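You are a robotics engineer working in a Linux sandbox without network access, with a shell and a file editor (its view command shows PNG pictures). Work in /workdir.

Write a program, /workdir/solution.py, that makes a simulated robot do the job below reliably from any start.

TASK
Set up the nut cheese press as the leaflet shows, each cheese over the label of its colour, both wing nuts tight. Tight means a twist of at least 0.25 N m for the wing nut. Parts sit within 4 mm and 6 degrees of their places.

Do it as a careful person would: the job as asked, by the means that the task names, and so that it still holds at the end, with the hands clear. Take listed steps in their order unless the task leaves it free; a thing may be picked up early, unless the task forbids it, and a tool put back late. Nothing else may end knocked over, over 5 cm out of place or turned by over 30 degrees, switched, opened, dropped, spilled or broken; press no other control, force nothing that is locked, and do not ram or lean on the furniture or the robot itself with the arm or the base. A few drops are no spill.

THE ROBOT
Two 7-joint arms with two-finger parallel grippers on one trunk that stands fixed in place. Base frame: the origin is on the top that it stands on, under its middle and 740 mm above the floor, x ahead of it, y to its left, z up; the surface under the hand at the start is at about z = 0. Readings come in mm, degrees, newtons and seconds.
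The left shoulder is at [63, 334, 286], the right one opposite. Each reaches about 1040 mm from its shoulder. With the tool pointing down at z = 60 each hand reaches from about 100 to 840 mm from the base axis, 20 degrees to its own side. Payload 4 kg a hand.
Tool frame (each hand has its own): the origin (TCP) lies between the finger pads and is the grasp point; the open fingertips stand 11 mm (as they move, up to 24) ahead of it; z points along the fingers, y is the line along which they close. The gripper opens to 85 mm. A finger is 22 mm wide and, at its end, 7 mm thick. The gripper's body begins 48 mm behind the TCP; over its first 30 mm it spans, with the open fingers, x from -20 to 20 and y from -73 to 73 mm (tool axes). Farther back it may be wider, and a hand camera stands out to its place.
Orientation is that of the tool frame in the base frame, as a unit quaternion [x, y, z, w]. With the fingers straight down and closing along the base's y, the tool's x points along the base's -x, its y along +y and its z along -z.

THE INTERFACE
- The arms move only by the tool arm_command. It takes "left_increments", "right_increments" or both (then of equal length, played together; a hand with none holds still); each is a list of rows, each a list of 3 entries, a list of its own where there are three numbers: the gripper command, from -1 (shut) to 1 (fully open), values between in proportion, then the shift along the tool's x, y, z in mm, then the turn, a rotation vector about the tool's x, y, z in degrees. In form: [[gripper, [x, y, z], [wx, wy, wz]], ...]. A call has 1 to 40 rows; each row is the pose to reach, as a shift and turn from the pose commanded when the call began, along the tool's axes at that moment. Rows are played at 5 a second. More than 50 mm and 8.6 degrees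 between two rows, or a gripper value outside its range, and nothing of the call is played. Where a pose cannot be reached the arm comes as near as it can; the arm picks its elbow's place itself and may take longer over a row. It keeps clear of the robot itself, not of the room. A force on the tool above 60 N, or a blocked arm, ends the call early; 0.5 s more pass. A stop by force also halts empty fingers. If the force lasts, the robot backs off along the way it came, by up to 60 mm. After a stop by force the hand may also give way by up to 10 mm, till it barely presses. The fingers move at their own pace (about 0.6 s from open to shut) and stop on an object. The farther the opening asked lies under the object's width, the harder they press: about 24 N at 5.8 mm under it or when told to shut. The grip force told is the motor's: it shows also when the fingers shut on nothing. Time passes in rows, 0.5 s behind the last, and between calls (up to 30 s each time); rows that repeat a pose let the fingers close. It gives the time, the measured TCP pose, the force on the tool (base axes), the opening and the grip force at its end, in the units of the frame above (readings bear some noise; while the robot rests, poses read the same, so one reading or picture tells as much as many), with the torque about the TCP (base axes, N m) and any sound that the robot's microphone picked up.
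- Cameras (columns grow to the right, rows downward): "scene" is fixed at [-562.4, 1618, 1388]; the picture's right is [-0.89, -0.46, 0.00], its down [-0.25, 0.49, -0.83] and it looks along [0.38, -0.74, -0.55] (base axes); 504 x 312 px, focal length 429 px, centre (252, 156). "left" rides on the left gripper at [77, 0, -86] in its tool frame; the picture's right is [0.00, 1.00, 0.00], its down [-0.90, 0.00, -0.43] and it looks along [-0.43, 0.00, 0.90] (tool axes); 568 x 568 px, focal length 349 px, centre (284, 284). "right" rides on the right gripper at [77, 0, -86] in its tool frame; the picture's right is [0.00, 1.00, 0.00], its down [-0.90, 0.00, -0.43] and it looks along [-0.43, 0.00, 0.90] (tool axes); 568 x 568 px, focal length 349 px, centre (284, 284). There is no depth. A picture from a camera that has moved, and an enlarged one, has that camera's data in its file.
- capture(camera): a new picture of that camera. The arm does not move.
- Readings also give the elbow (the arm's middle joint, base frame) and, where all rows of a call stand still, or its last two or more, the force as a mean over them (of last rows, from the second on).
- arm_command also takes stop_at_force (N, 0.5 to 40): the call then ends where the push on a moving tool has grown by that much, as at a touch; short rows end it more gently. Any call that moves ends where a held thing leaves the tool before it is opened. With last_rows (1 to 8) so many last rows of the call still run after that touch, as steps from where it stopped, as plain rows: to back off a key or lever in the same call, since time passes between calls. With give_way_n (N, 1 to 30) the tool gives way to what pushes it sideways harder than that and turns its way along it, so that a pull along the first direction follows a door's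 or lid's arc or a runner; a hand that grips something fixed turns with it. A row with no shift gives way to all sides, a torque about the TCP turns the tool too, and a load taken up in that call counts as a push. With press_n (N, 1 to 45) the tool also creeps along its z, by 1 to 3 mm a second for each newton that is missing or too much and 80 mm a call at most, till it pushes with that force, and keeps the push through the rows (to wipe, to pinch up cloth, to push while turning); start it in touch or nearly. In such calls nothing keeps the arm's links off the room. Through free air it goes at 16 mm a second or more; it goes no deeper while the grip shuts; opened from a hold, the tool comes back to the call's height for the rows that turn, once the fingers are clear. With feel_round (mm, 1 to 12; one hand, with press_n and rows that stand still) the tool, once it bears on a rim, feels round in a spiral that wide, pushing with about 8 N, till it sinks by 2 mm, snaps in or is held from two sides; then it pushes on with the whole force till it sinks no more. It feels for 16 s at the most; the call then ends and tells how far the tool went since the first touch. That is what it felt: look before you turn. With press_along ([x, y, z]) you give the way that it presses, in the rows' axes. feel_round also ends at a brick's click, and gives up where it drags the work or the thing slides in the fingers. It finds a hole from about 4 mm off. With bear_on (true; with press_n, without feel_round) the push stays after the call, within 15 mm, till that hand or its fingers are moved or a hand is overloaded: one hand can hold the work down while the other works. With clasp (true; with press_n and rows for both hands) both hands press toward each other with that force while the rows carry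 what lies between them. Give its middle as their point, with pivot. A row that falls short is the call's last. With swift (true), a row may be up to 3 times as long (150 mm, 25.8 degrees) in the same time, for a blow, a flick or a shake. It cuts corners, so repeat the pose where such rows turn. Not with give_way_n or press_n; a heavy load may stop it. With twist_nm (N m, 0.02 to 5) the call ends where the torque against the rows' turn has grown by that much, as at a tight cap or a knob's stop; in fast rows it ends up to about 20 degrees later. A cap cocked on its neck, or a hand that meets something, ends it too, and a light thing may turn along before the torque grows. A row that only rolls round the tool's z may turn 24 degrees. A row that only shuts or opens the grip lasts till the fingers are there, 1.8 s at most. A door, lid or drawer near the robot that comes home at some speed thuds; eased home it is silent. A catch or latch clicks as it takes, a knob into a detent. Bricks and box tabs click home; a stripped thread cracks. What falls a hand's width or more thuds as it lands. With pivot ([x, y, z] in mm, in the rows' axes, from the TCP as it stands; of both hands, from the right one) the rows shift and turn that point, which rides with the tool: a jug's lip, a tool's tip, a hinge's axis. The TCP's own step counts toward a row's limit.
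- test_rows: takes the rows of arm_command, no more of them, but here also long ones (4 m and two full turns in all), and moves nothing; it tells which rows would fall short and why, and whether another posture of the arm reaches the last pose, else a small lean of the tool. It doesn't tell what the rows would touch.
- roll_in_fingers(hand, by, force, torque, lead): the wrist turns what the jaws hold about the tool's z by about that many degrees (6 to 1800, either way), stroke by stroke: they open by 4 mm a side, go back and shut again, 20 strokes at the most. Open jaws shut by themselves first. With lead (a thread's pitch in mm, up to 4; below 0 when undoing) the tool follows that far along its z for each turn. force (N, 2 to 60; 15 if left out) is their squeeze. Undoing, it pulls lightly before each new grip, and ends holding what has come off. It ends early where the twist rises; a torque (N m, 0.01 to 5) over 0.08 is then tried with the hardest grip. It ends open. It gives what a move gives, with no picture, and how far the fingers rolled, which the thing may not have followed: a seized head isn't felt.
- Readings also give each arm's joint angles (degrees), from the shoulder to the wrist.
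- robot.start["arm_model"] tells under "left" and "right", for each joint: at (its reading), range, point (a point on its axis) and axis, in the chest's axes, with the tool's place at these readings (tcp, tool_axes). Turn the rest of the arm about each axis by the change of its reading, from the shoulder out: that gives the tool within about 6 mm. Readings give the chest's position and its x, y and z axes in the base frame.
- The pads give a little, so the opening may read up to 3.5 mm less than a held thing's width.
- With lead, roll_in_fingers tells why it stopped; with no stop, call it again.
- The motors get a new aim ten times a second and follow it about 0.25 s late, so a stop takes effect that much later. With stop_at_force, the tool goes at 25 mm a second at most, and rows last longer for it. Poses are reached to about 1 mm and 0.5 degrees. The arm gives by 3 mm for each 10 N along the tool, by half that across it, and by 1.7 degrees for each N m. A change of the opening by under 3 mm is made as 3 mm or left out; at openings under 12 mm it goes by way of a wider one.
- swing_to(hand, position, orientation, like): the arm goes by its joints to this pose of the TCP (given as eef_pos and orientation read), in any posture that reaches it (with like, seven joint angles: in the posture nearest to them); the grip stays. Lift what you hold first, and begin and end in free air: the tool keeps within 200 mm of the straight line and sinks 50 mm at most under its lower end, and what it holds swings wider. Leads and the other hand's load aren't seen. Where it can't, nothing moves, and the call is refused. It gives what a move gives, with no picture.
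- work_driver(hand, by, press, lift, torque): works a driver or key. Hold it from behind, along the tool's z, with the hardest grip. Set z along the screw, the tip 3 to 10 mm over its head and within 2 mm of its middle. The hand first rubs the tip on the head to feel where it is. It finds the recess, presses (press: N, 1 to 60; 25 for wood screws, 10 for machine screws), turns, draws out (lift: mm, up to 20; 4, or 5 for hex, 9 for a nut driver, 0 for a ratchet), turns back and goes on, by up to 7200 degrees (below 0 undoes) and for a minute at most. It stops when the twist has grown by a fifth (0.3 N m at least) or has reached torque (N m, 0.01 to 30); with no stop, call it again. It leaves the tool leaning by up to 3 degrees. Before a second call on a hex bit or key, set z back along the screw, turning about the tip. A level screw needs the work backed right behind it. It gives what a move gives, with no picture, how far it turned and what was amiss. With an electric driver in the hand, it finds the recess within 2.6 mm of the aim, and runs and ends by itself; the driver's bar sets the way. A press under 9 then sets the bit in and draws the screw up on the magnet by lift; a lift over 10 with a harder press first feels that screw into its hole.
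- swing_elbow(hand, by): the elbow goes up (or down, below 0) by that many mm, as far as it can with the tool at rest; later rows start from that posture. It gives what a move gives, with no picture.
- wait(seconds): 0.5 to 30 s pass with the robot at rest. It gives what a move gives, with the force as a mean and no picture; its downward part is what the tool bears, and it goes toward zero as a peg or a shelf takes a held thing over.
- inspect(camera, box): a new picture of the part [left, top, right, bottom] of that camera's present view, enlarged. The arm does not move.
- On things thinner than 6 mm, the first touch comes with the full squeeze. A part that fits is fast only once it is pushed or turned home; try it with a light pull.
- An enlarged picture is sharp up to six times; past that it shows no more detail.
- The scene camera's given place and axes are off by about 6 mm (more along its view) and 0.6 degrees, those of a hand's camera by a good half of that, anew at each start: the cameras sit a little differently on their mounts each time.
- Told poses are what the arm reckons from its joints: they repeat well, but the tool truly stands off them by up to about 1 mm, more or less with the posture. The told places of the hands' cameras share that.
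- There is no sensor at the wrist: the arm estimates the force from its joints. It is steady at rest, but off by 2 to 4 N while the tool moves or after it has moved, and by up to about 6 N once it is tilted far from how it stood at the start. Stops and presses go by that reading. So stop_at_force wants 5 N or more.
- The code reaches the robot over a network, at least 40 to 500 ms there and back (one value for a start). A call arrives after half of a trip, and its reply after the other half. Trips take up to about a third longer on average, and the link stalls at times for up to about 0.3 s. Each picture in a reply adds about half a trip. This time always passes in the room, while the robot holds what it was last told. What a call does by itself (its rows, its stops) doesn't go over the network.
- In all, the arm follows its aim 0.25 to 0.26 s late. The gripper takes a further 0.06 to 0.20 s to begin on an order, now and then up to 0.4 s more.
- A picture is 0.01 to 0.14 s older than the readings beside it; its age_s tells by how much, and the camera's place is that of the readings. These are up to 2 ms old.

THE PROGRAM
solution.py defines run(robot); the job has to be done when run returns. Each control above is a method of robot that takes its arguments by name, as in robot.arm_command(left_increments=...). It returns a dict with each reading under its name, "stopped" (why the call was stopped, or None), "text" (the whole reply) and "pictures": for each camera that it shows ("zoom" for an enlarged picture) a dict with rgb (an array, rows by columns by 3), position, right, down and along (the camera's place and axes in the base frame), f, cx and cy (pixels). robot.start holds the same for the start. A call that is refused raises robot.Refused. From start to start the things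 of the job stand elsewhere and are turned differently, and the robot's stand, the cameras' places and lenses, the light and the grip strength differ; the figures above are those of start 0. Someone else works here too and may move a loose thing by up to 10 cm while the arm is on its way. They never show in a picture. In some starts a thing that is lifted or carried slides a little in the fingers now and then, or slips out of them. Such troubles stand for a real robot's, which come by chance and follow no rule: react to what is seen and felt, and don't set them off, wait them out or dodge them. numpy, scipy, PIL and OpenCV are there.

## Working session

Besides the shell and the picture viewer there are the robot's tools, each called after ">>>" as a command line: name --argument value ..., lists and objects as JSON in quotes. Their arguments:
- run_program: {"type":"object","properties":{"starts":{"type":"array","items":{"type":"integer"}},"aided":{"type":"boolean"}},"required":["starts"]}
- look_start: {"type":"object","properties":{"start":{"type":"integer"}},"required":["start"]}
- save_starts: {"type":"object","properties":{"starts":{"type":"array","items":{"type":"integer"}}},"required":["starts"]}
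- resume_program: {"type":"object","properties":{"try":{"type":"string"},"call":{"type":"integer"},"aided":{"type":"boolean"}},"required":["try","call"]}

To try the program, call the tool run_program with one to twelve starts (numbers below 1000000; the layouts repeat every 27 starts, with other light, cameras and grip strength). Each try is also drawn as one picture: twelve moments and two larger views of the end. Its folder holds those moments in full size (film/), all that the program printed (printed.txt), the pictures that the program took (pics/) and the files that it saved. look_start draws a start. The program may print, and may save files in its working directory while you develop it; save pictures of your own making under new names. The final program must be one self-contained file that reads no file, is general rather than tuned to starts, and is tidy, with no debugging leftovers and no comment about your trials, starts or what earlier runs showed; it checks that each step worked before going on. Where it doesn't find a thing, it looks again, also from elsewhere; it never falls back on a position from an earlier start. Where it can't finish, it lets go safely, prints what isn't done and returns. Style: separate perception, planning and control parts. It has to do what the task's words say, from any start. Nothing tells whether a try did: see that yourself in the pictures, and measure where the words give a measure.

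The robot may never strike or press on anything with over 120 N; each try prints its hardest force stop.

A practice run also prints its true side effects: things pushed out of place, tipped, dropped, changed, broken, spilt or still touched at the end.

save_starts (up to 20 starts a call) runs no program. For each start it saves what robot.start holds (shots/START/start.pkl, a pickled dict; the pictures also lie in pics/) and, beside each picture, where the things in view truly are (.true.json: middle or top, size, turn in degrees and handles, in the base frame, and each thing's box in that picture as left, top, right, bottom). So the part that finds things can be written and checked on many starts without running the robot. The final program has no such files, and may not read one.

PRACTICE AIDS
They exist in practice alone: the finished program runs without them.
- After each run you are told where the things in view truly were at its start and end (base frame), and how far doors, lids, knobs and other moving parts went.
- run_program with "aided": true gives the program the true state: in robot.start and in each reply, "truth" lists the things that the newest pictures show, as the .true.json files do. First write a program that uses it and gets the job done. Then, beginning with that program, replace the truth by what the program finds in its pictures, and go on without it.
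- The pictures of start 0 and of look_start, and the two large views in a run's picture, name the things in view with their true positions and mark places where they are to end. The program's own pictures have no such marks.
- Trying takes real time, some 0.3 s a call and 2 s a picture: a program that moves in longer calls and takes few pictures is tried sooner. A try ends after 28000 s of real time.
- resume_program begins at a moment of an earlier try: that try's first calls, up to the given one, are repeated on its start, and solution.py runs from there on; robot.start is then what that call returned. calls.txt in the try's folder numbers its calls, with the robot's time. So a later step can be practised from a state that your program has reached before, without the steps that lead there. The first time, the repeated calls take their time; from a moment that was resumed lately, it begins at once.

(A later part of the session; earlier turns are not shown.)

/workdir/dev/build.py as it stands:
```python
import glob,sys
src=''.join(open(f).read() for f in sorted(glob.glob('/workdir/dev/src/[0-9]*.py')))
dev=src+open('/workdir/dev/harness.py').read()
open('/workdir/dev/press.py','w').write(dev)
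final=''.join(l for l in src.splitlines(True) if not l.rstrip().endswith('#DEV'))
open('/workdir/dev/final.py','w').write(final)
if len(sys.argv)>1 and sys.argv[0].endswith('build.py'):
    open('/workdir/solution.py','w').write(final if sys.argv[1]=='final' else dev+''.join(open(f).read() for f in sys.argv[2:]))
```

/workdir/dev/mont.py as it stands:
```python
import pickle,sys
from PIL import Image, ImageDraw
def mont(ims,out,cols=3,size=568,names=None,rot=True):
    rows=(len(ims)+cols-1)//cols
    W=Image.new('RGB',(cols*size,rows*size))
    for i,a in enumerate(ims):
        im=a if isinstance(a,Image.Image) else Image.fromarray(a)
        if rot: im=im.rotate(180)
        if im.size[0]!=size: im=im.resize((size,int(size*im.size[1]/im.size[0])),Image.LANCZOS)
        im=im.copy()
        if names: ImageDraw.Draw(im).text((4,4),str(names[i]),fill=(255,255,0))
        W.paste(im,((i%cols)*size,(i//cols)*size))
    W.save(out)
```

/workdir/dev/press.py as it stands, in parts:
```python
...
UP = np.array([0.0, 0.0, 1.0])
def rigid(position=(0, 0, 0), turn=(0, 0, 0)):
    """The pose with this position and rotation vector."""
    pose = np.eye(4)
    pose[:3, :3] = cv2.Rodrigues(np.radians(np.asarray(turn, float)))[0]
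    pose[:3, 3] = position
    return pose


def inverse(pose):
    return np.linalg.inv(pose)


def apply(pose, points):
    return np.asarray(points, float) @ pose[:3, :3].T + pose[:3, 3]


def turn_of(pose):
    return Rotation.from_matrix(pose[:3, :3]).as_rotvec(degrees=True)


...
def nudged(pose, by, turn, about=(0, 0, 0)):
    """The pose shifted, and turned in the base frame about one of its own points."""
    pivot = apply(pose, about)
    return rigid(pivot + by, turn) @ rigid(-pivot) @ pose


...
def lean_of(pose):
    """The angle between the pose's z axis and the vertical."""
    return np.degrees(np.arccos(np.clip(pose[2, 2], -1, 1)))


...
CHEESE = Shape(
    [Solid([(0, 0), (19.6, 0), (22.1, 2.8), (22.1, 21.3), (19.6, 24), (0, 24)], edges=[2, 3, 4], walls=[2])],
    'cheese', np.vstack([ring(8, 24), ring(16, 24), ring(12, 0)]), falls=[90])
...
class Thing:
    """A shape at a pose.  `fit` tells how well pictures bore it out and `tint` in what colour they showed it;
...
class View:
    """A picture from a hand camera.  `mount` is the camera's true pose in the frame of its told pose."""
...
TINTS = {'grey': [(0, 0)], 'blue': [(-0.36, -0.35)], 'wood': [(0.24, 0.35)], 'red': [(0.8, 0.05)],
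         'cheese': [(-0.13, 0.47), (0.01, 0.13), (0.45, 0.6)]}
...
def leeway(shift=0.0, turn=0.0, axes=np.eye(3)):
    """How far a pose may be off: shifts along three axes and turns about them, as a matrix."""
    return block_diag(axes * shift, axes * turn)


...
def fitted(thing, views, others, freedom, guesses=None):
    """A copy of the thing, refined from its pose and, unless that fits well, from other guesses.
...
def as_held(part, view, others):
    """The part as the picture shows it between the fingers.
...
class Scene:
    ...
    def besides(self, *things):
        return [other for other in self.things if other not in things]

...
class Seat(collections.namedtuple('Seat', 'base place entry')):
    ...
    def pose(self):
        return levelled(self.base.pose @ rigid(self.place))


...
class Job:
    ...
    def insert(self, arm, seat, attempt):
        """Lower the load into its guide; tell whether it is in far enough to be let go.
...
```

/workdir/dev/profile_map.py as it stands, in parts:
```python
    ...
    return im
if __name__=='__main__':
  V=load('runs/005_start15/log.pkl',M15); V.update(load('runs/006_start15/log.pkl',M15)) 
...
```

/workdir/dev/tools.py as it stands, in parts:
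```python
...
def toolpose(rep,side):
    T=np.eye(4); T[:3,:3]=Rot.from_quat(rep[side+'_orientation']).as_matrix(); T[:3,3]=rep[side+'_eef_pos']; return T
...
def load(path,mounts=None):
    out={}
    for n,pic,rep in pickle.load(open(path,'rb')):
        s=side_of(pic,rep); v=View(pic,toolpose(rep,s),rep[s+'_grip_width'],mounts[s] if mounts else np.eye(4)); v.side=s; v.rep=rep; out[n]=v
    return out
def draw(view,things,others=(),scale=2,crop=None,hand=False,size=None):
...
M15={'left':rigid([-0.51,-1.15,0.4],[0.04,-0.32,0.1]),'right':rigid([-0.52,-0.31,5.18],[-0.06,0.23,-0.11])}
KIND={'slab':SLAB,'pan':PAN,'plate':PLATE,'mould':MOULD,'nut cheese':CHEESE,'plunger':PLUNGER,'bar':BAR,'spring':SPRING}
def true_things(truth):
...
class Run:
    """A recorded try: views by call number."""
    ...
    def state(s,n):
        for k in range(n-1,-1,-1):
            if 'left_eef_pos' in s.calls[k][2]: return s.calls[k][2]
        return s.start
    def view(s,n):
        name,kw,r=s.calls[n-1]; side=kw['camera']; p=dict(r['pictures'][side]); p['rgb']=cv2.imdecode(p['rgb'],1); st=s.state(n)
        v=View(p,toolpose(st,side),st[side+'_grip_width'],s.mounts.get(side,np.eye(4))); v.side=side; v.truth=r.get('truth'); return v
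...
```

```bash
cd /workdir; cat > /tmp/h1.py <<'E'
import sys; sys.path.insert(0,'/workdir/dev')
from tools import *
r=Run('037_start107'); ims=[]
for n in (106,108):
    sc=r.scene(n); v=r.view(n); part=sc.load; others=sc.besides(part)
    axes, pad = v.hand.pose[:3, :3], apply(v.hand.pose, 19 * UP)
    def guess(along, roll, swing, slide):
        turn = axes @ (roll, swing, 0)
        middle = apply(rigid(pad, turn), part.middle - pad + along * part.pose[:3, 0] - slide * UP)
        return (*middle - part.middle, *turn)
    res=[]
    for swing in range(-42,43,7):
        for slide in (-3.5,0,3.5,7,10.5):
            g=np.reshape(guess(0,0,swing,slide),(2,3))
            t=Thing('c',CHEESE,nudged(part.pose,*g,CHEESE.middle))
            s=fitted(t,[v],others,leeway((.8,.15,1.5),(0,1,0),axes),[])
            res.append((s.fit,swing,slide,s))
    res.sort(key=lambda x:-x[0])
    for f,sw,sl,s in res[:6]: print(n,round(f,2),sw,sl,axes.T@(s.middle-part.middle),axes.T@turn_of(s.pose@inverse(part.pose)),lean_of(s.pose))
    ims.append(draw(v,[res[0][3]],crop=(part.middle,45)))
    ims.append(draw(v,[as_held(part,v,others)],crop=(part.middle,45)))
cv2.imwrite('/tmp/m.png',np.vstack([np.hstack(ims[:2]),np.hstack(ims[2:])])[...,::-1])
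E
head -14 dev/tools.py; python /tmp/h1.py
```

```text
import glob, pickle, sys, numpy as np, cv2, os
from scipy.spatial.transform import Rotation as Rot
sys.path.insert(0,'/workdir/dev')
import build
from press import *
import press
from mont import mont
np.set_printoptions(precision=2,suppress=True,linewidth=200)
def toolpose(rep,side):
    T=np.eye(4); T[:3,:3]=Rot.from_quat(rep[side+'_orientation']).as_matrix(); T[:3,3]=rep[side+'_eef_pos']; return T
def side_of(pic,rep): return min(('left','right'),key=lambda s:np.linalg.norm(np.array(rep[s+'_eef_pos'])-pic['position']))
def load(path,mounts=None):
    out={}
    for n,pic,rep in pickle.load(open(path,'rb')):
106 0.54 -7 3.5 [-1.97  0.07  3.92] [ 0.   -7.83  0.  ] 7.962941064395884
106 0.54 -14 0 [-2.08  0.05  4.64] [ -0.   -12.34  -0.  ] 12.472942515667816
106 0.53 -14 3.5 [-2.21  0.03  4.88] [ -0.   -13.05  -0.  ] 13.177461578319827
106 0.53 0 3.5 [-1.03 -0.01  1.91] [-0.    0.29 -0.  ] 0.1729026705027932
106 0.52 0 -3.5 [-0.87  0.03  1.73] [-0.    0.38 -0.  ] 0.2554501787228166
106 0.52 0 0 [-0.92 -0.    1.79] [-0.    0.35 -0.  ] 0.23329316239815195
108 0.55 7 0 [-0.92  0.22 -0.16] [-0.    8.39  0.  ] 8.387061304964298
108 0.55 7 -3.5 [-0.84  0.23 -0.26] [ 0.    8.42 -0.  ] 8.411385099708399
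108 0.55 0 0 [-0.8   0.18  0.9 ] [-0.   -0.28 -0.  ] 0.37162062241741695
108 0.54 0 3.5 [-0.94  0.15  1.16] [-0.   -0.81 -0.  ] 0.8483406658782509
108 0.51 0 -3.5 [-0.64  0.22  0.5 ] [-0.    1.49 -0.  ] 1.4954365621250318
108 0.5 -7 0 [-1.12  0.1   1.89] [ 0.   -5.17 -0.  ] 5.181656326463213
```

View /tmp/m.png

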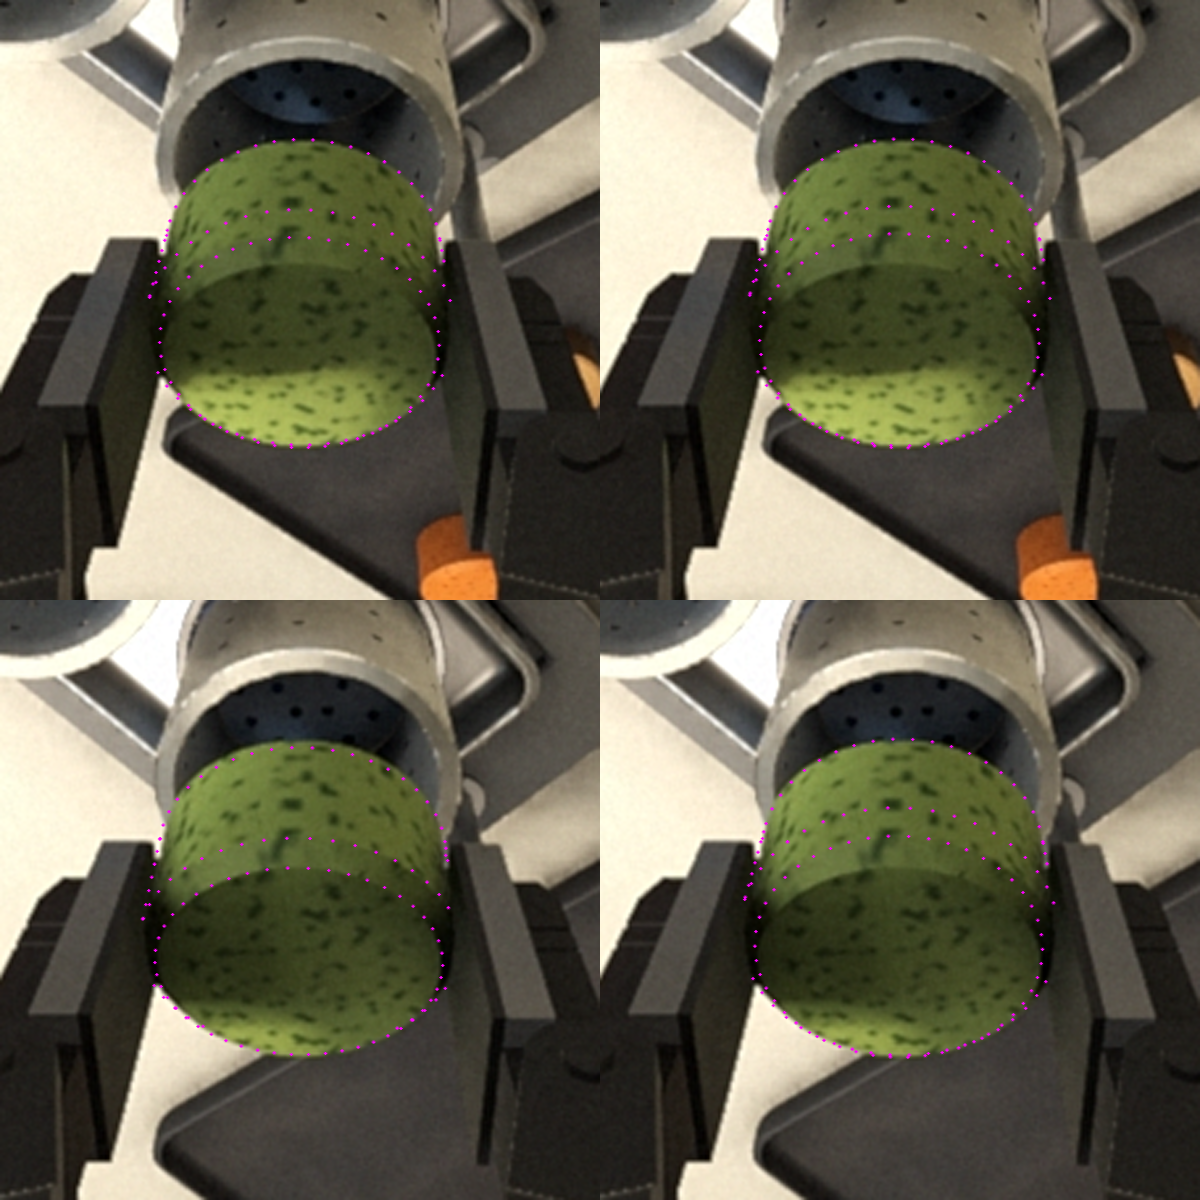

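```bash
cd /workdir; grep -h "held cheese" runs/0{1[5-9],2[0-9],37}_*/log.txt | cut -c1-140 | awk '{print}' | sort -k4,4n | head -70; grep -h "held cheese" runs/0{1[5-9],2[0-9],37}_*/log.txt | wc -l; ls runs/*/states.pkl | wc -l; ls runs/*/states.pkl | cut -d/ -f2 | cut -c1-3 | uniq -c | tr '\n' ' '
```

```text
#216 held cheese 0.32 [-0.25  1.1   0.73] [-6.67  5.55 -0.54] 
#125 held cheese 0.39 [-3.17 -0.93  7.3 ] [13.56 -9.95 -0.16] 
#255 held cheese 0.40 [-1.17  2.12  4.41] [-20.38  -6.54  -0.23] 
#112 held cheese 0.44 [-0.94  0.16  1.72] [ 0.4  -0.69  0.  ] 
#214 held cheese 0.44 [4.62 1.5  8.31] [11.22 -5.59  0.05] 
#136 held cheese 0.45 [ 0.71 -0.56  0.13] [ 0.18 -0.18  0.  ] | err [-0.1 -0.2 -0.3] tilt 0
#116 held cheese 0.46 [-0.66  0.17  0.38] [ 0.27 -0.46  0.  ] | err [ 0.4 -0.9 -0.5] tilt 0
#114 held cheese 0.48 [ 0.15 -0.19 -0.34] [ 0.28 -0.08  0.  ] 
#169 held cheese 0.48 [-2.28  0.06  0.78] [ 5.01 -2.89 -0.03] | err [-1.8 -3.9 -4.6] tilt 1
#105 held cheese 0.49 [-1.1   0.1   1.92] [ 0.2  -0.35  0.  ] 
#106 held cheese 0.49 [ 0.54 -0.38  0.61] [ 0.1  -0.17 -0.  ] | err [-0.1  0.5 -0.8] tilt 0
#106 held cheese 0.49 [-0.85  0.16  1.47] [ 0.3  -0.53  0.  ] | err [-0.6 -1.5 -1.3] tilt 0
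#117 held cheese 0.49 [-0.54 -0.07  0.46] [-0.79 -0.21  0.  ] | err [-0.1  0.9 -0.4] tilt 180
#123 held cheese 0.49 [-1.21  0.36  0.15] [ 0.48 -0.82 -0.  ] 
#127 held cheese 0.50 [ 0.38  0.55 -0.34] [ 0.27 -0.47 -0.  ] | err [ 0.4  0.1 -0.3] tilt 0
#151 held cheese 0.50 [-0.74 -0.02  1.12] [ 0.22 -0.37 -0.  ] 
#162 held cheese 0.50 [ 0.17 -0.51  0.52] [ 0.39 -0.67  0.  ] 
#273 held cheese 0.50 [ 3.19  0.02 -0.15] [ 5.65 -5.63 -0.21] 
#105 held cheese 0.51 [-0.66 -0.04  0.93] [ 0.27 -0.47 -0.  ] 
#106 held cheese 0.51 [-0.93  0.11  1.35] [ 0.22 -0.37 -0.  ] | err [-0.4 -0.4 -1.1] tilt 0
#106 held cheese 0.51 [-1.18  0.04  2.75] [ 0.31 -0.53 -0.  ] 
#105 held cheese 0.52 [-0.75  0.07  1.17] [ 0.17 -0.29 -0.  ] | err [-1.  -1.  -1.5] tilt 0
#105 held cheese 0.52 [-1.    0.08  1.88] [ 0.18 -0.31  0.  ] | err [-1.2 -1.5 -2.1] tilt 0
#106 held cheese 0.52 [-1.05  0.1   1.25] [ 0.05 -0.09 -0.  ] | err [-0.4 -1.1 -0.9] tilt 0
#116 held cheese 0.52 [-0.35 -0.14  1.39] [ 0.18 -0.31  0.  ] | err [ 0.  -0.3 -1.2] tilt 0
#117 held cheese 0.52 [-0.37  0.35  0.88] [ 0.3  -0.52 -0.  ] | err [-0.4 -1.1 -0.6] tilt 0
#103 held cheese 0.53 [-1.15  0.05  1.83] [ 0.36 -0.61  0.  ] | err [-1.5 -1.7 -2. ] tilt 0
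#106 held cheese 0.53 [-0.88 -0.08  0.46] [ 0.2  -0.35 -0.  ] 
#114 held cheese 0.53 [-0.57 -0.11  0.49] [ 0.22 -0.39  0.  ] | err [-0.7 -1.1 -0.5] tilt 0
#117 held cheese 0.53 [-1.03  0.09  1.3 ] [ 0.41 -0.7  -0.  ] | err [-0.3 -0.1 -0.9] tilt 0
#106 held cheese 0.54 [-1.98  0.06  4.08] [-4.53  7.75 -0.01] 
#116 held cheese 0.54 [-0.84  0.08  1.43] [ 0.38 -0.66 -0.  ] 
#120 held cheese 0.54 [ 0.23 -0.13  6.08] [ 0.18 -0.31 -0.  ] | err [-1.  -0.2 -0.8] tilt 0
#105 held cheese 0.55 [-0.63 -0.07  0.47] [ 0.21 -0.36 -0.  ] 
#105 held cheese 0.55 [-1.07  0.17  1.26] [ 0.17 -0.3   0.  ] | err [-0.8 -1.1 -1.2] tilt 1
#108 held cheese 0.55 [-0.79  0.18  0.91] [-0.15  0.25 -0.  ] 
#117 held cheese 0.55 [-1.09 -0.02  0.99] [ 0.26 -0.44 -0.  ] | err [-0.9 -1.2 -0.8] tilt 0
#139 held cheese 0.55 [-0.64  0.44  0.94] [ 0.42 -0.73  0.  ] | err [ 0.2 -0.6 -0.5] tilt 0
#106 held cheese 0.56 [-1.07 -0.    0.9 ] [ 0.19 -0.33 -0.  ] | err [-0.8 -0.6 -1.5] tilt 0
#114 held cheese 0.56 [-0.01  0.45 -0.15] [ 0.44 -0.77 -0.  ] | err [ 0.3 -0.2 -0.6] tilt 0
#127 held cheese 0.56 [-0.1  -0.33  1.18] [ 0.31 -0.31 -0.  ] 
#127 held cheese 0.56 [-0.75  0.26  0.98] [ 0.11 -0.11 -0.  ] | err [-0.3 -1.  -1.2] tilt 0
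#127 held cheese 0.56 [-1.07  0.48  0.68] [ 0.12 -0.12  0.  ] 
#138 held cheese 0.56 [-0.43  0.33  0.87] [ 0.35 -0.35 -0.  ] | err [ 0.3  0.4 -0.8] tilt 0
#112 held cheese 0.57 [-0.71  0.08  0.99] [ 0.25 -0.45 -0.  ] 
#117 held cheese 0.57 [ 0.09 -0.54  0.39] [ 0.36 -0.62 -0.  ] | err [-0.   0.7 -1.3] tilt 0
#129 held cheese 0.57 [ 0.13 -0.42  0.48] [ 0.07 -0.12  0.  ] | err [ 0.2 -0.  -0. ] tilt 0
#134 held cheese 0.57 [-0.88  0.21  1.39] [ 0.25 -0.43 -0.  ] 
#139 held cheese 0.57 [-0.36 -0.24  1.64] [-0.33 -0.33  0.  ] | err [-1.3  0.5 -2.5] tilt 0
#139 held cheese 0.57 [-0.62  0.5   0.52] [ 0.19 -0.34 -0.  ] | err [ 0.5 -0.6 -0.3] tilt 0
#142 held cheese 0.57 [ 0.   -0.55  0.56] [-0.11  0.11  0.  ] | err [-1.  -0.1 -0.9] tilt 0
#270 held cheese 0.57 [-5.82  0.2   4.8 ] [-9.58  9.55  0.35] 
#107 held cheese 0.58 [-0.46 -0.1   1.15] [-0.02  0.09  0.  ] | err [-0.9 -1.1 -1.4] tilt 0
#117 held cheese 0.58 [ 0.08  0.19 -0.01] [ 0.1  -0.18  0.  ] | err [ 0.1 -0.9 -0.9] tilt 0
#128 held cheese 0.58 [-0.34 -0.12  0.69] [-0.02  0.03  0.  ] | err [ 0.1 -1.  -0.6] tilt 0
#104 held cheese 0.59 [-0.63  0.03  1.39] [ 0.   -0.01 -0.  ] 
#127 held cheese 0.59 [-0.22 -0.28  0.76] [ 0.23 -0.23 -0.  ] 
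#128 held cheese 0.59 [-0.17 -0.4   0.86] [ 0.17 -0.29 -0.  ] | err [-0.8  0.  -0.6] tilt 0
#131 held cheese 0.59 [ 0.13 -0.47  0.87] [ 0.24 -0.42 -0.  ] | err [-1.2 -0.1 -0.4] tilt 0
#116 held cheese 0.60 [-0.56  0.48 -0.16] [ 0.25 -0.44 -0.  ] 
#117 held cheese 0.60 [-0.15  0.35  1.11] [ 0.36 -0.36 -0.  ] 
#117 held cheese 0.60 [-0.25  0.26  0.08] [ 0.34 -0.59 -0.  ] | err [-0.2  0.1 -0.1] tilt 0
#128 held cheese 0.60 [-0.47 -0.06  1.91] [ 0.42 -0.73  0.  ] | err [-0.5 -0.6 -1.3] tilt 0
#127 held cheese 0.61 [-0.44 -0.18  0.78] [ 0.35 -0.61 -0.  ] | err [-1.1  0.  -1.2] tilt 0
#128 held cheese 0.61 [-0.7   0.2  -0.19] [ 0.36 -0.62  0.  ] | err [-0.3  0.3 -0.2] tilt 0
#128 held cheese 0.61 [-1.42  0.12  1.88] [ 0.2  -0.34 -0.  ] | err [ 0.4 -1.1 -1.4] tilt 0
#139 held cheese 0.61 [0.22 0.19 3.95] [-0.02  0.03 -0.  ] 
#295 held cheese 0.61 [ 0.08 -0.39  0.1 ] [-0.11 -0.18  0.  ] 
#104 held cheese 0.62 [-1.27  0.09  1.32] [ 0.11 -0.19 -0.  ] | err [-0.4 -0.4 -0.7] tilt 0
#116 held cheese 0.62 [-0.38 -0.31  0.07] [ 0.24 -0.42  0.  ] | err [-0.4 -1.1 -1.2] tilt 1
98
97
      8 010       8 011       8 012      12 013      12 014       1 015       1 016       1 017       1 018       1 019       1 020       1 021       1 022       1 023      12 024      12 025       1 033       1 034       1 035       1 036      12 037 
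```

```bash
cd /workdir; cat > /tmp/h2.py <<'E'
import sys; sys.path.insert(0,'/workdir/dev')
from tools import *
D=[]
for d in sorted(glob.glob('/workdir/runs/0[123][0-9]_*/states.pkl')):
    name=d.split('/')[-2]
    if int(name[:3]) not in (10,11,12,13,14,24,25,37): continue
    r=Run(name)
    for l in r.log:
        if ' held cheese' in l:
            n=int(l.split()[0][1:])
            try: sc=r.scene(n)
            except Exception as e: print(name,n,'skip',repr(e)); continue
            nm,kw,rep=r.calls[n-1]; st=r.state(n); side=kw['camera']
            p=sc.load
            tr=[t for t in rep.get('truth') or [] if 'nut cheese' in t['name']]
            tr=min(tr,key=lambda t:np.linalg.norm(p.middle-t['centre'])) if tr else None
            D.append(dict(run=name,n=n,pic=rep['pictures'][side],tool=toolpose(st,side),w=st[side+'_grip_width'],mount=r.mounts[side],pose=p.pose,tint=p.tint,truth=tr,line=l,others=[(t.name,[k for k,v in vars(press).items() if v is t.shape][0],t.pose) for t in sc.besides(p)]))
pickle.dump(D,open('/tmp/cheese.pkl','wb')); print(len(D))
for x in D:
    t=x['truth']
    if t and np.linalg.norm(apply(x['pose'],CHEESE.middle)-t['centre'])<30:
        off=x['tool'][:3,:3].T@(t['centre']-apply(x['pose'],CHEESE.middle))
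        if np.linalg.norm(off)>2.2 or 2<t['tilt']<178: print(x['run'],x['n'],t['name'][:5],off,t['tilt'],x['line'][17:100])
print({x['truth']['name']:x['truth'].get('size') for x in D if x['truth']}); print(D[0]['truth'])
E
python /tmp/h2.py
```

```text
201
010_start17 111 herb  [0.39 0.04 6.51] 0 0.58 [ 0.57 -0.23  6.95] [ 0.16 -0.27 -0.  ] | err [-0.1  0.3 -0.5] tilt 0
011_start18 115 plain [-2.4  -0.71  1.  ] 0 0.57 [-0.54 -0.3   1.47] [ 0.36 -0.37  0.  ] | err [ 1.5  0.9 -0.8] tilt 0
013_start31 143 papri [-2.54  0.51  0.42] 0 0.58 [-0.67 -0.04  1.89] [ 0.23 -0.39  0.  ] | err [-0.5  1.5 -1.8] tilt 0
013_start36 108 herb  [ 0.56 -0.14 -2.63] 9 0.57 [-1.08  0.07  0.21] [ 4.1  -7.05 -0.04] | err [-0.6 -1.4 -2.9] tilt 9
013_start36 205 herb  [0.2  0.43 0.94] 12 0.53 [-1.13  1.11  2.72] [  7.7  -10.24   2.63] | err [ 1.4 -1.1 -1.5] tilt 12
024_start58 120 herb  [0.95 0.41 5.23] 0 0.54 [ 0.23 -0.13  6.08] [ 0.18 -0.31 -0.  ] | err [-1.  -0.2 -0.8] tilt 0
025_start22 169 herb  [ 1.93 -0.56 -3.82] 1 0.48 [-2.28  0.06  0.78] [ 5.01 -2.89 -0.03] | err [-1.8 -3.9 -4.6] tilt 1
{'herb nut cheese': [44.0, 44.0, 24.0], 'plain nut cheese': [44.0, 44.0, 24.0], 'paprika nut cheese': [44.0, 44.0, 24.0]}
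{'name': 'herb nut cheese', 'centre': [374.0, -89.0, 106.0], 'size': [44.0, 44.0, 24.0], 'yaw': -82.0, 'tilt': 0, 'foot_top_z': [94.0, 118.0]}
```

```bash
cd /workdir; cat > /tmp/h3.py <<'E'
import sys; sys.path.insert(0,'/workdir/dev')
from tools import *
D=pickle.load(open('/tmp/cheese.pkl','rb'))
def kind(x):
    return ['herb','plain','paprika'][int(np.argmin([np.linalg.norm(x['tint']-t) for t in TINTS['cheese']]))]
def mk(x,pre=None):
    p=dict(x['pic']); p['rgb']=cv2.imdecode(p['rgb'],1)
    if pre: p['rgb']=pre(p['rgb'])
    return View(p,x['tool'],x['w'],x['mount'])
def others(x): return [Thing(n,getattr(press,s),p) for n,s,p in x['others']]
if __name__=='__main__':
    ims=[]
    sel=[x for x in D if x['run'][:3]=='037'][:12]+[x for x in D if x['run']=='013_start36' and x['n']==108]+[x for x in D if x['run']=='025_start22' and x['n']==169]+[x for x in D if x['run']=='037_start107' and x['n'] in(106,)]
    for x in sel:
        v=mk(x); t=Thing('c',CHEESE,x['pose']); s=as_held(t,v,others(x)); im=draw(v,[s],crop=(t.middle,30),size=360); cv2.putText(im,'%s %d %.2f'%(x['run'][4:],x['n'],s.fit),(5,20),0,.6,(255,255,0),2); ims.append(im)
    cv2.imwrite('/tmp/m.png',np.vstack([np.hstack(ims[k:k+5]) for k in range(0,15,5)])[...,::-1])
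E
python /tmp/h3.py
```

```text
(no output)
```

View /tmp/m.png

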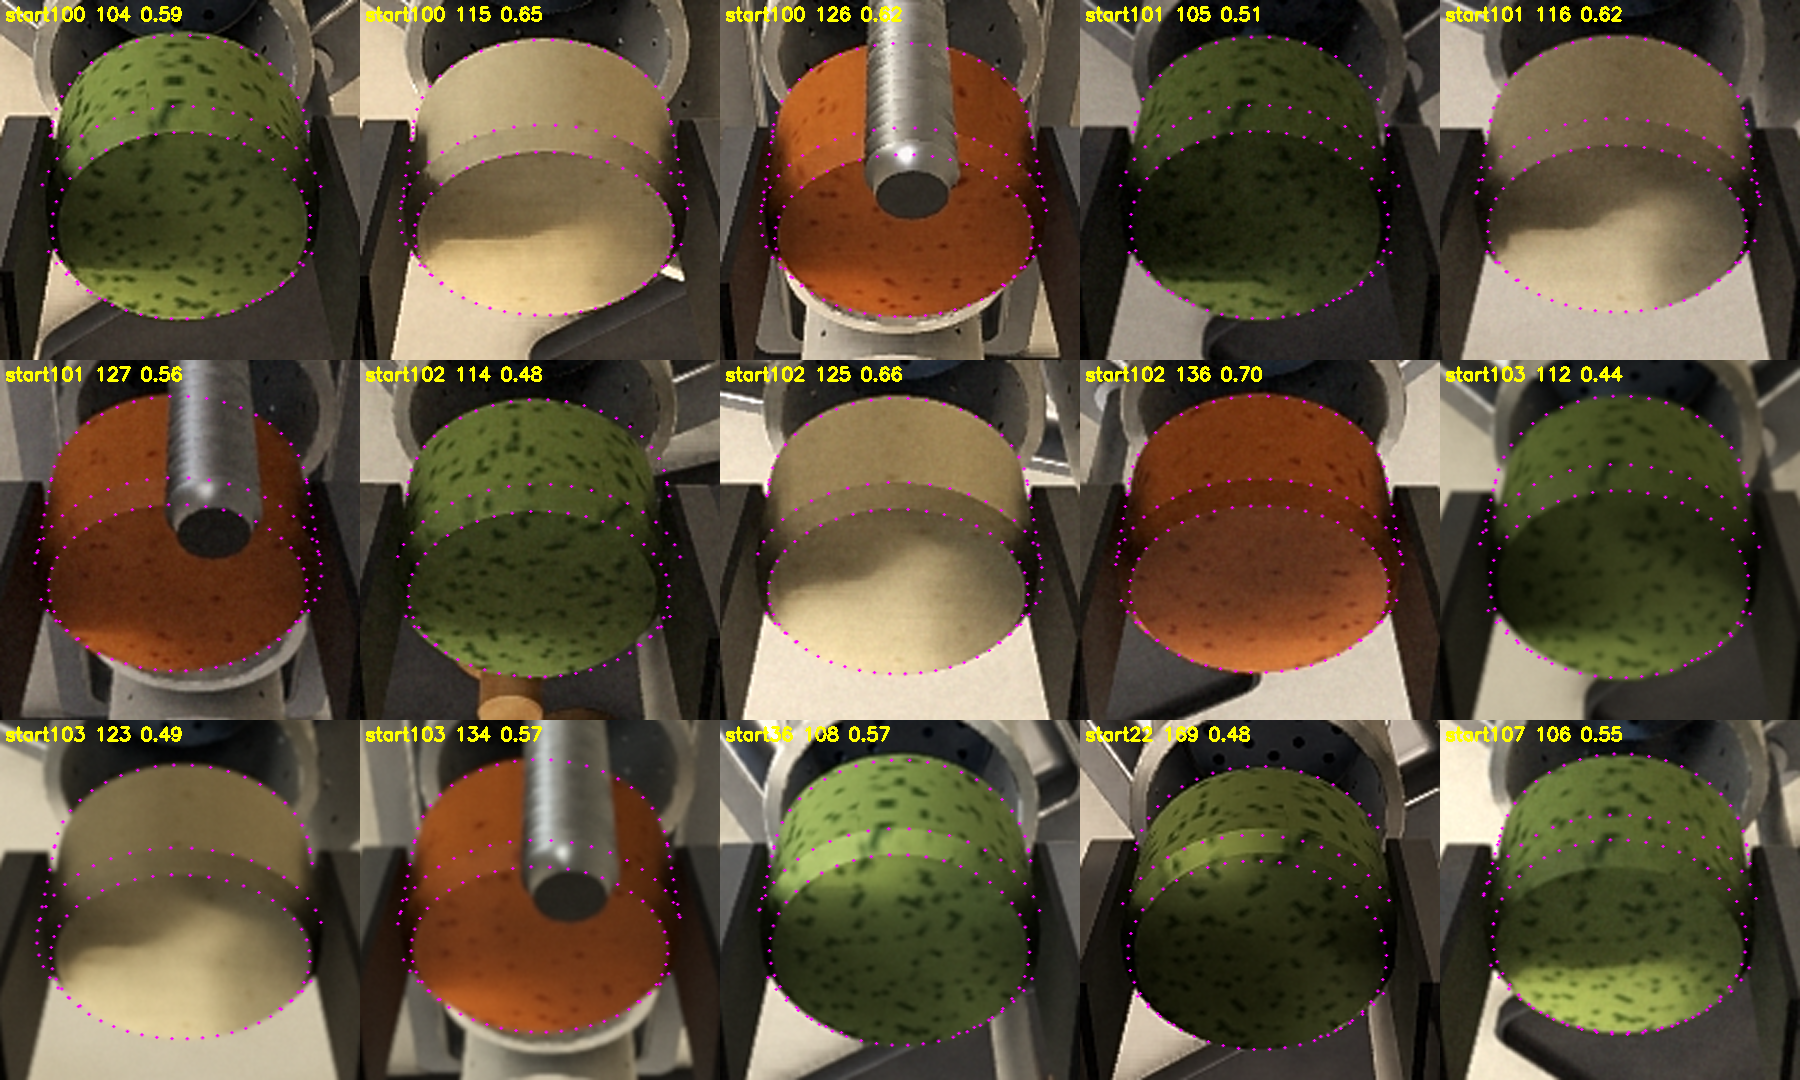

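```bash
cd /workdir; cat > /tmp/h4.py <<'E'
import sys; sys.path.insert(0,'/tmp')
from h3 import *
from multiprocessing import Pool
def close(k): return lambda im: cv2.morphologyEx(im,cv2.MORPH_CLOSE,cv2.getStructuringElement(cv2.MORPH_ELLIPSE,(k,k)))
def med(k): return lambda im: cv2.medianBlur(im,k)
def both(a,b): return lambda im: b(a(im))
PRE={'none':None,'c7':close(7),'c11':close(11),'m7':med(7),'m11':med(11),'c9m7':both(close(9),med(7)),'m15':med(15)}
def work(x):
    out={}
    for key,pre in PRE.items():
        v=mk(x,pre); part=Thing('c',CHEESE,x['pose']); oth=[o for o in others(x) if np.linalg.norm(o.middle-part.middle)<150]
        axes, pad = v.hand.pose[:3, :3], apply(v.hand.pose, 19 * UP)
        res=[]
        for swing in (0,7,-7,14,-14):
            for slide in (-3.5,0,3.5,7):
                turn = axes @ (0, swing, 0); middle = apply(rigid(pad, turn), part.middle - pad - slide * UP)
                t=Thing('c',CHEESE,nudged(part.pose,middle-part.middle,turn,CHEESE.middle))
                s=fitted(t,[v],oth,leeway((.8,.15,1.5),(0,1,0),axes),[])
                res.append((s.fit,(axes.T@turn_of(s.pose@inverse(part.pose)))[1],*(axes.T@(s.middle-part.middle))))
        out[key]=np.array(res)
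    return out
if __name__=='__main__':
    cv2.setNumThreads(1)
    sel=[x for x in D if kind(x)=='herb' and not (x['run']=='037_start107' and x['n']>106) and not (x['run']=='013_start36')]+[x for x in D if kind(x)!='herb'][::4]
    with Pool(2) as p: R=p.map(work,sel)
    pickle.dump((sel,R),open('/tmp/h4.pkl','wb'))
    for grp in ('herb','other'):
      for key in PRE:
        m=[];f=[];e=[]
        for x,r in zip(sel,R):
            if (kind(x)=='herb')!=(grp=='herb'): continue
            r=r[key]; a=r[np.abs(r[:,1])<3]; b=r[np.abs(r[:,1])>4.5]
            best=a[np.argmax(a[:,0])]
            m.append(best[0]-b[:,0].max()); f.append(best[0])
            if x['truth']: e.append(best[2:]-x['tool'][:3,:3].T@(x['truth']['centre']-apply(x['pose'],CHEESE.middle)))
        m=np.array(m); print(grp,key,len(m),'fit %.2f min %.2f'%(np.mean(f),np.min(f)),'margin mean %.3f'%m.mean(),np.sort(m)[:6].round(3),'err',np.mean(e,0),np.std(e,0))
E
time OMP_NUM_THREADS=1 OPENBLAS_NUM_THREADS=1 python /tmp/h4.py
```

```text
herb none 63 fit 0.53 min 0.44 margin mean 0.041 [-0.01 -0.01 -0.01 -0.    0.    0.  ] err [-0.85  0.04  1.47] [0.96 0.44 0.84]
herb c7 63 fit 0.47 min 0.38 margin mean 0.070 [0.01 0.02 0.02 0.02 0.03 0.03] err [-0.87  0.01  1.52] [0.95 0.44 0.8 ]
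herb c11 63 fit 0.45 min 0.34 margin mean 0.068 [0.02 0.03 0.03 0.03 0.03 0.03] err [-0.8   0.    1.46] [0.94 0.44 0.78]
herb m7 63 fit 0.45 min 0.36 margin mean 0.059 [-0.03 -0.02  0.    0.01  0.02  0.02] err [-0.79  0.03  1.42] [0.98 0.43 0.88]
herb m11 63 fit 0.39 min 0.32 margin mean 0.049 [-0.02 -0.01 -0.01  0.    0.01  0.01] err [-0.79  0.    1.46] [1.   0.44 0.9 ]
herb c9m7 63 fit 0.43 min 0.33 margin mean 0.074 [0.02 0.02 0.02 0.02 0.03 0.03] err [-0.76  0.    1.39] [0.94 0.43 0.81]
herb m15 63 fit 0.34 min 0.26 margin mean 0.041 [-0.03 -0.02 -0.01 -0.01 -0.01 -0.  ] err [-0.76  0.    1.48] [0.96 0.43 0.82]
other none 32 fit 0.61 min 0.46 margin mean 0.135 [0.06 0.07 0.07 0.08 0.09 0.1 ] err [-0.19 -0.04  0.88] [0.8  0.51 0.57]
other c7 32 fit 0.52 min 0.40 margin mean 0.130 [0.05 0.06 0.07 0.07 0.08 0.09] err [-0.09 -0.04  0.76] [0.82 0.48 0.62]
other c11 32 fit 0.47 min 0.35 margin mean 0.111 [0.03 0.05 0.05 0.06 0.06 0.07] err [-0.04 -0.04  0.69] [0.79 0.46 0.62]
other m7 32 fit 0.50 min 0.35 margin mean 0.114 [0.01 0.05 0.06 0.07 0.07 0.07] err [-0.11 -0.04  0.79] [0.82 0.48 0.6 ]
other m11 32 fit 0.41 min 0.28 margin mean 0.094 [0.   0.03 0.04 0.04 0.04 0.04] err [-0.01 -0.05  0.67] [0.88 0.45 0.66]
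other c9m7 32 fit 0.45 min 0.32 margin mean 0.101 [0.02 0.04 0.04 0.05 0.05 0.06] err [-0.03 -0.04  0.7 ] [0.81 0.46 0.58]
other m15 32 fit 0.35 min 0.23 margin mean 0.066 [-0.01  0.    0.01  0.02  0.02  0.02] err [-0.03 -0.05  0.76] [0.86 0.44 0.67]
real	5m46.240s
user	11m15.785s
sys	0m0.592s
```

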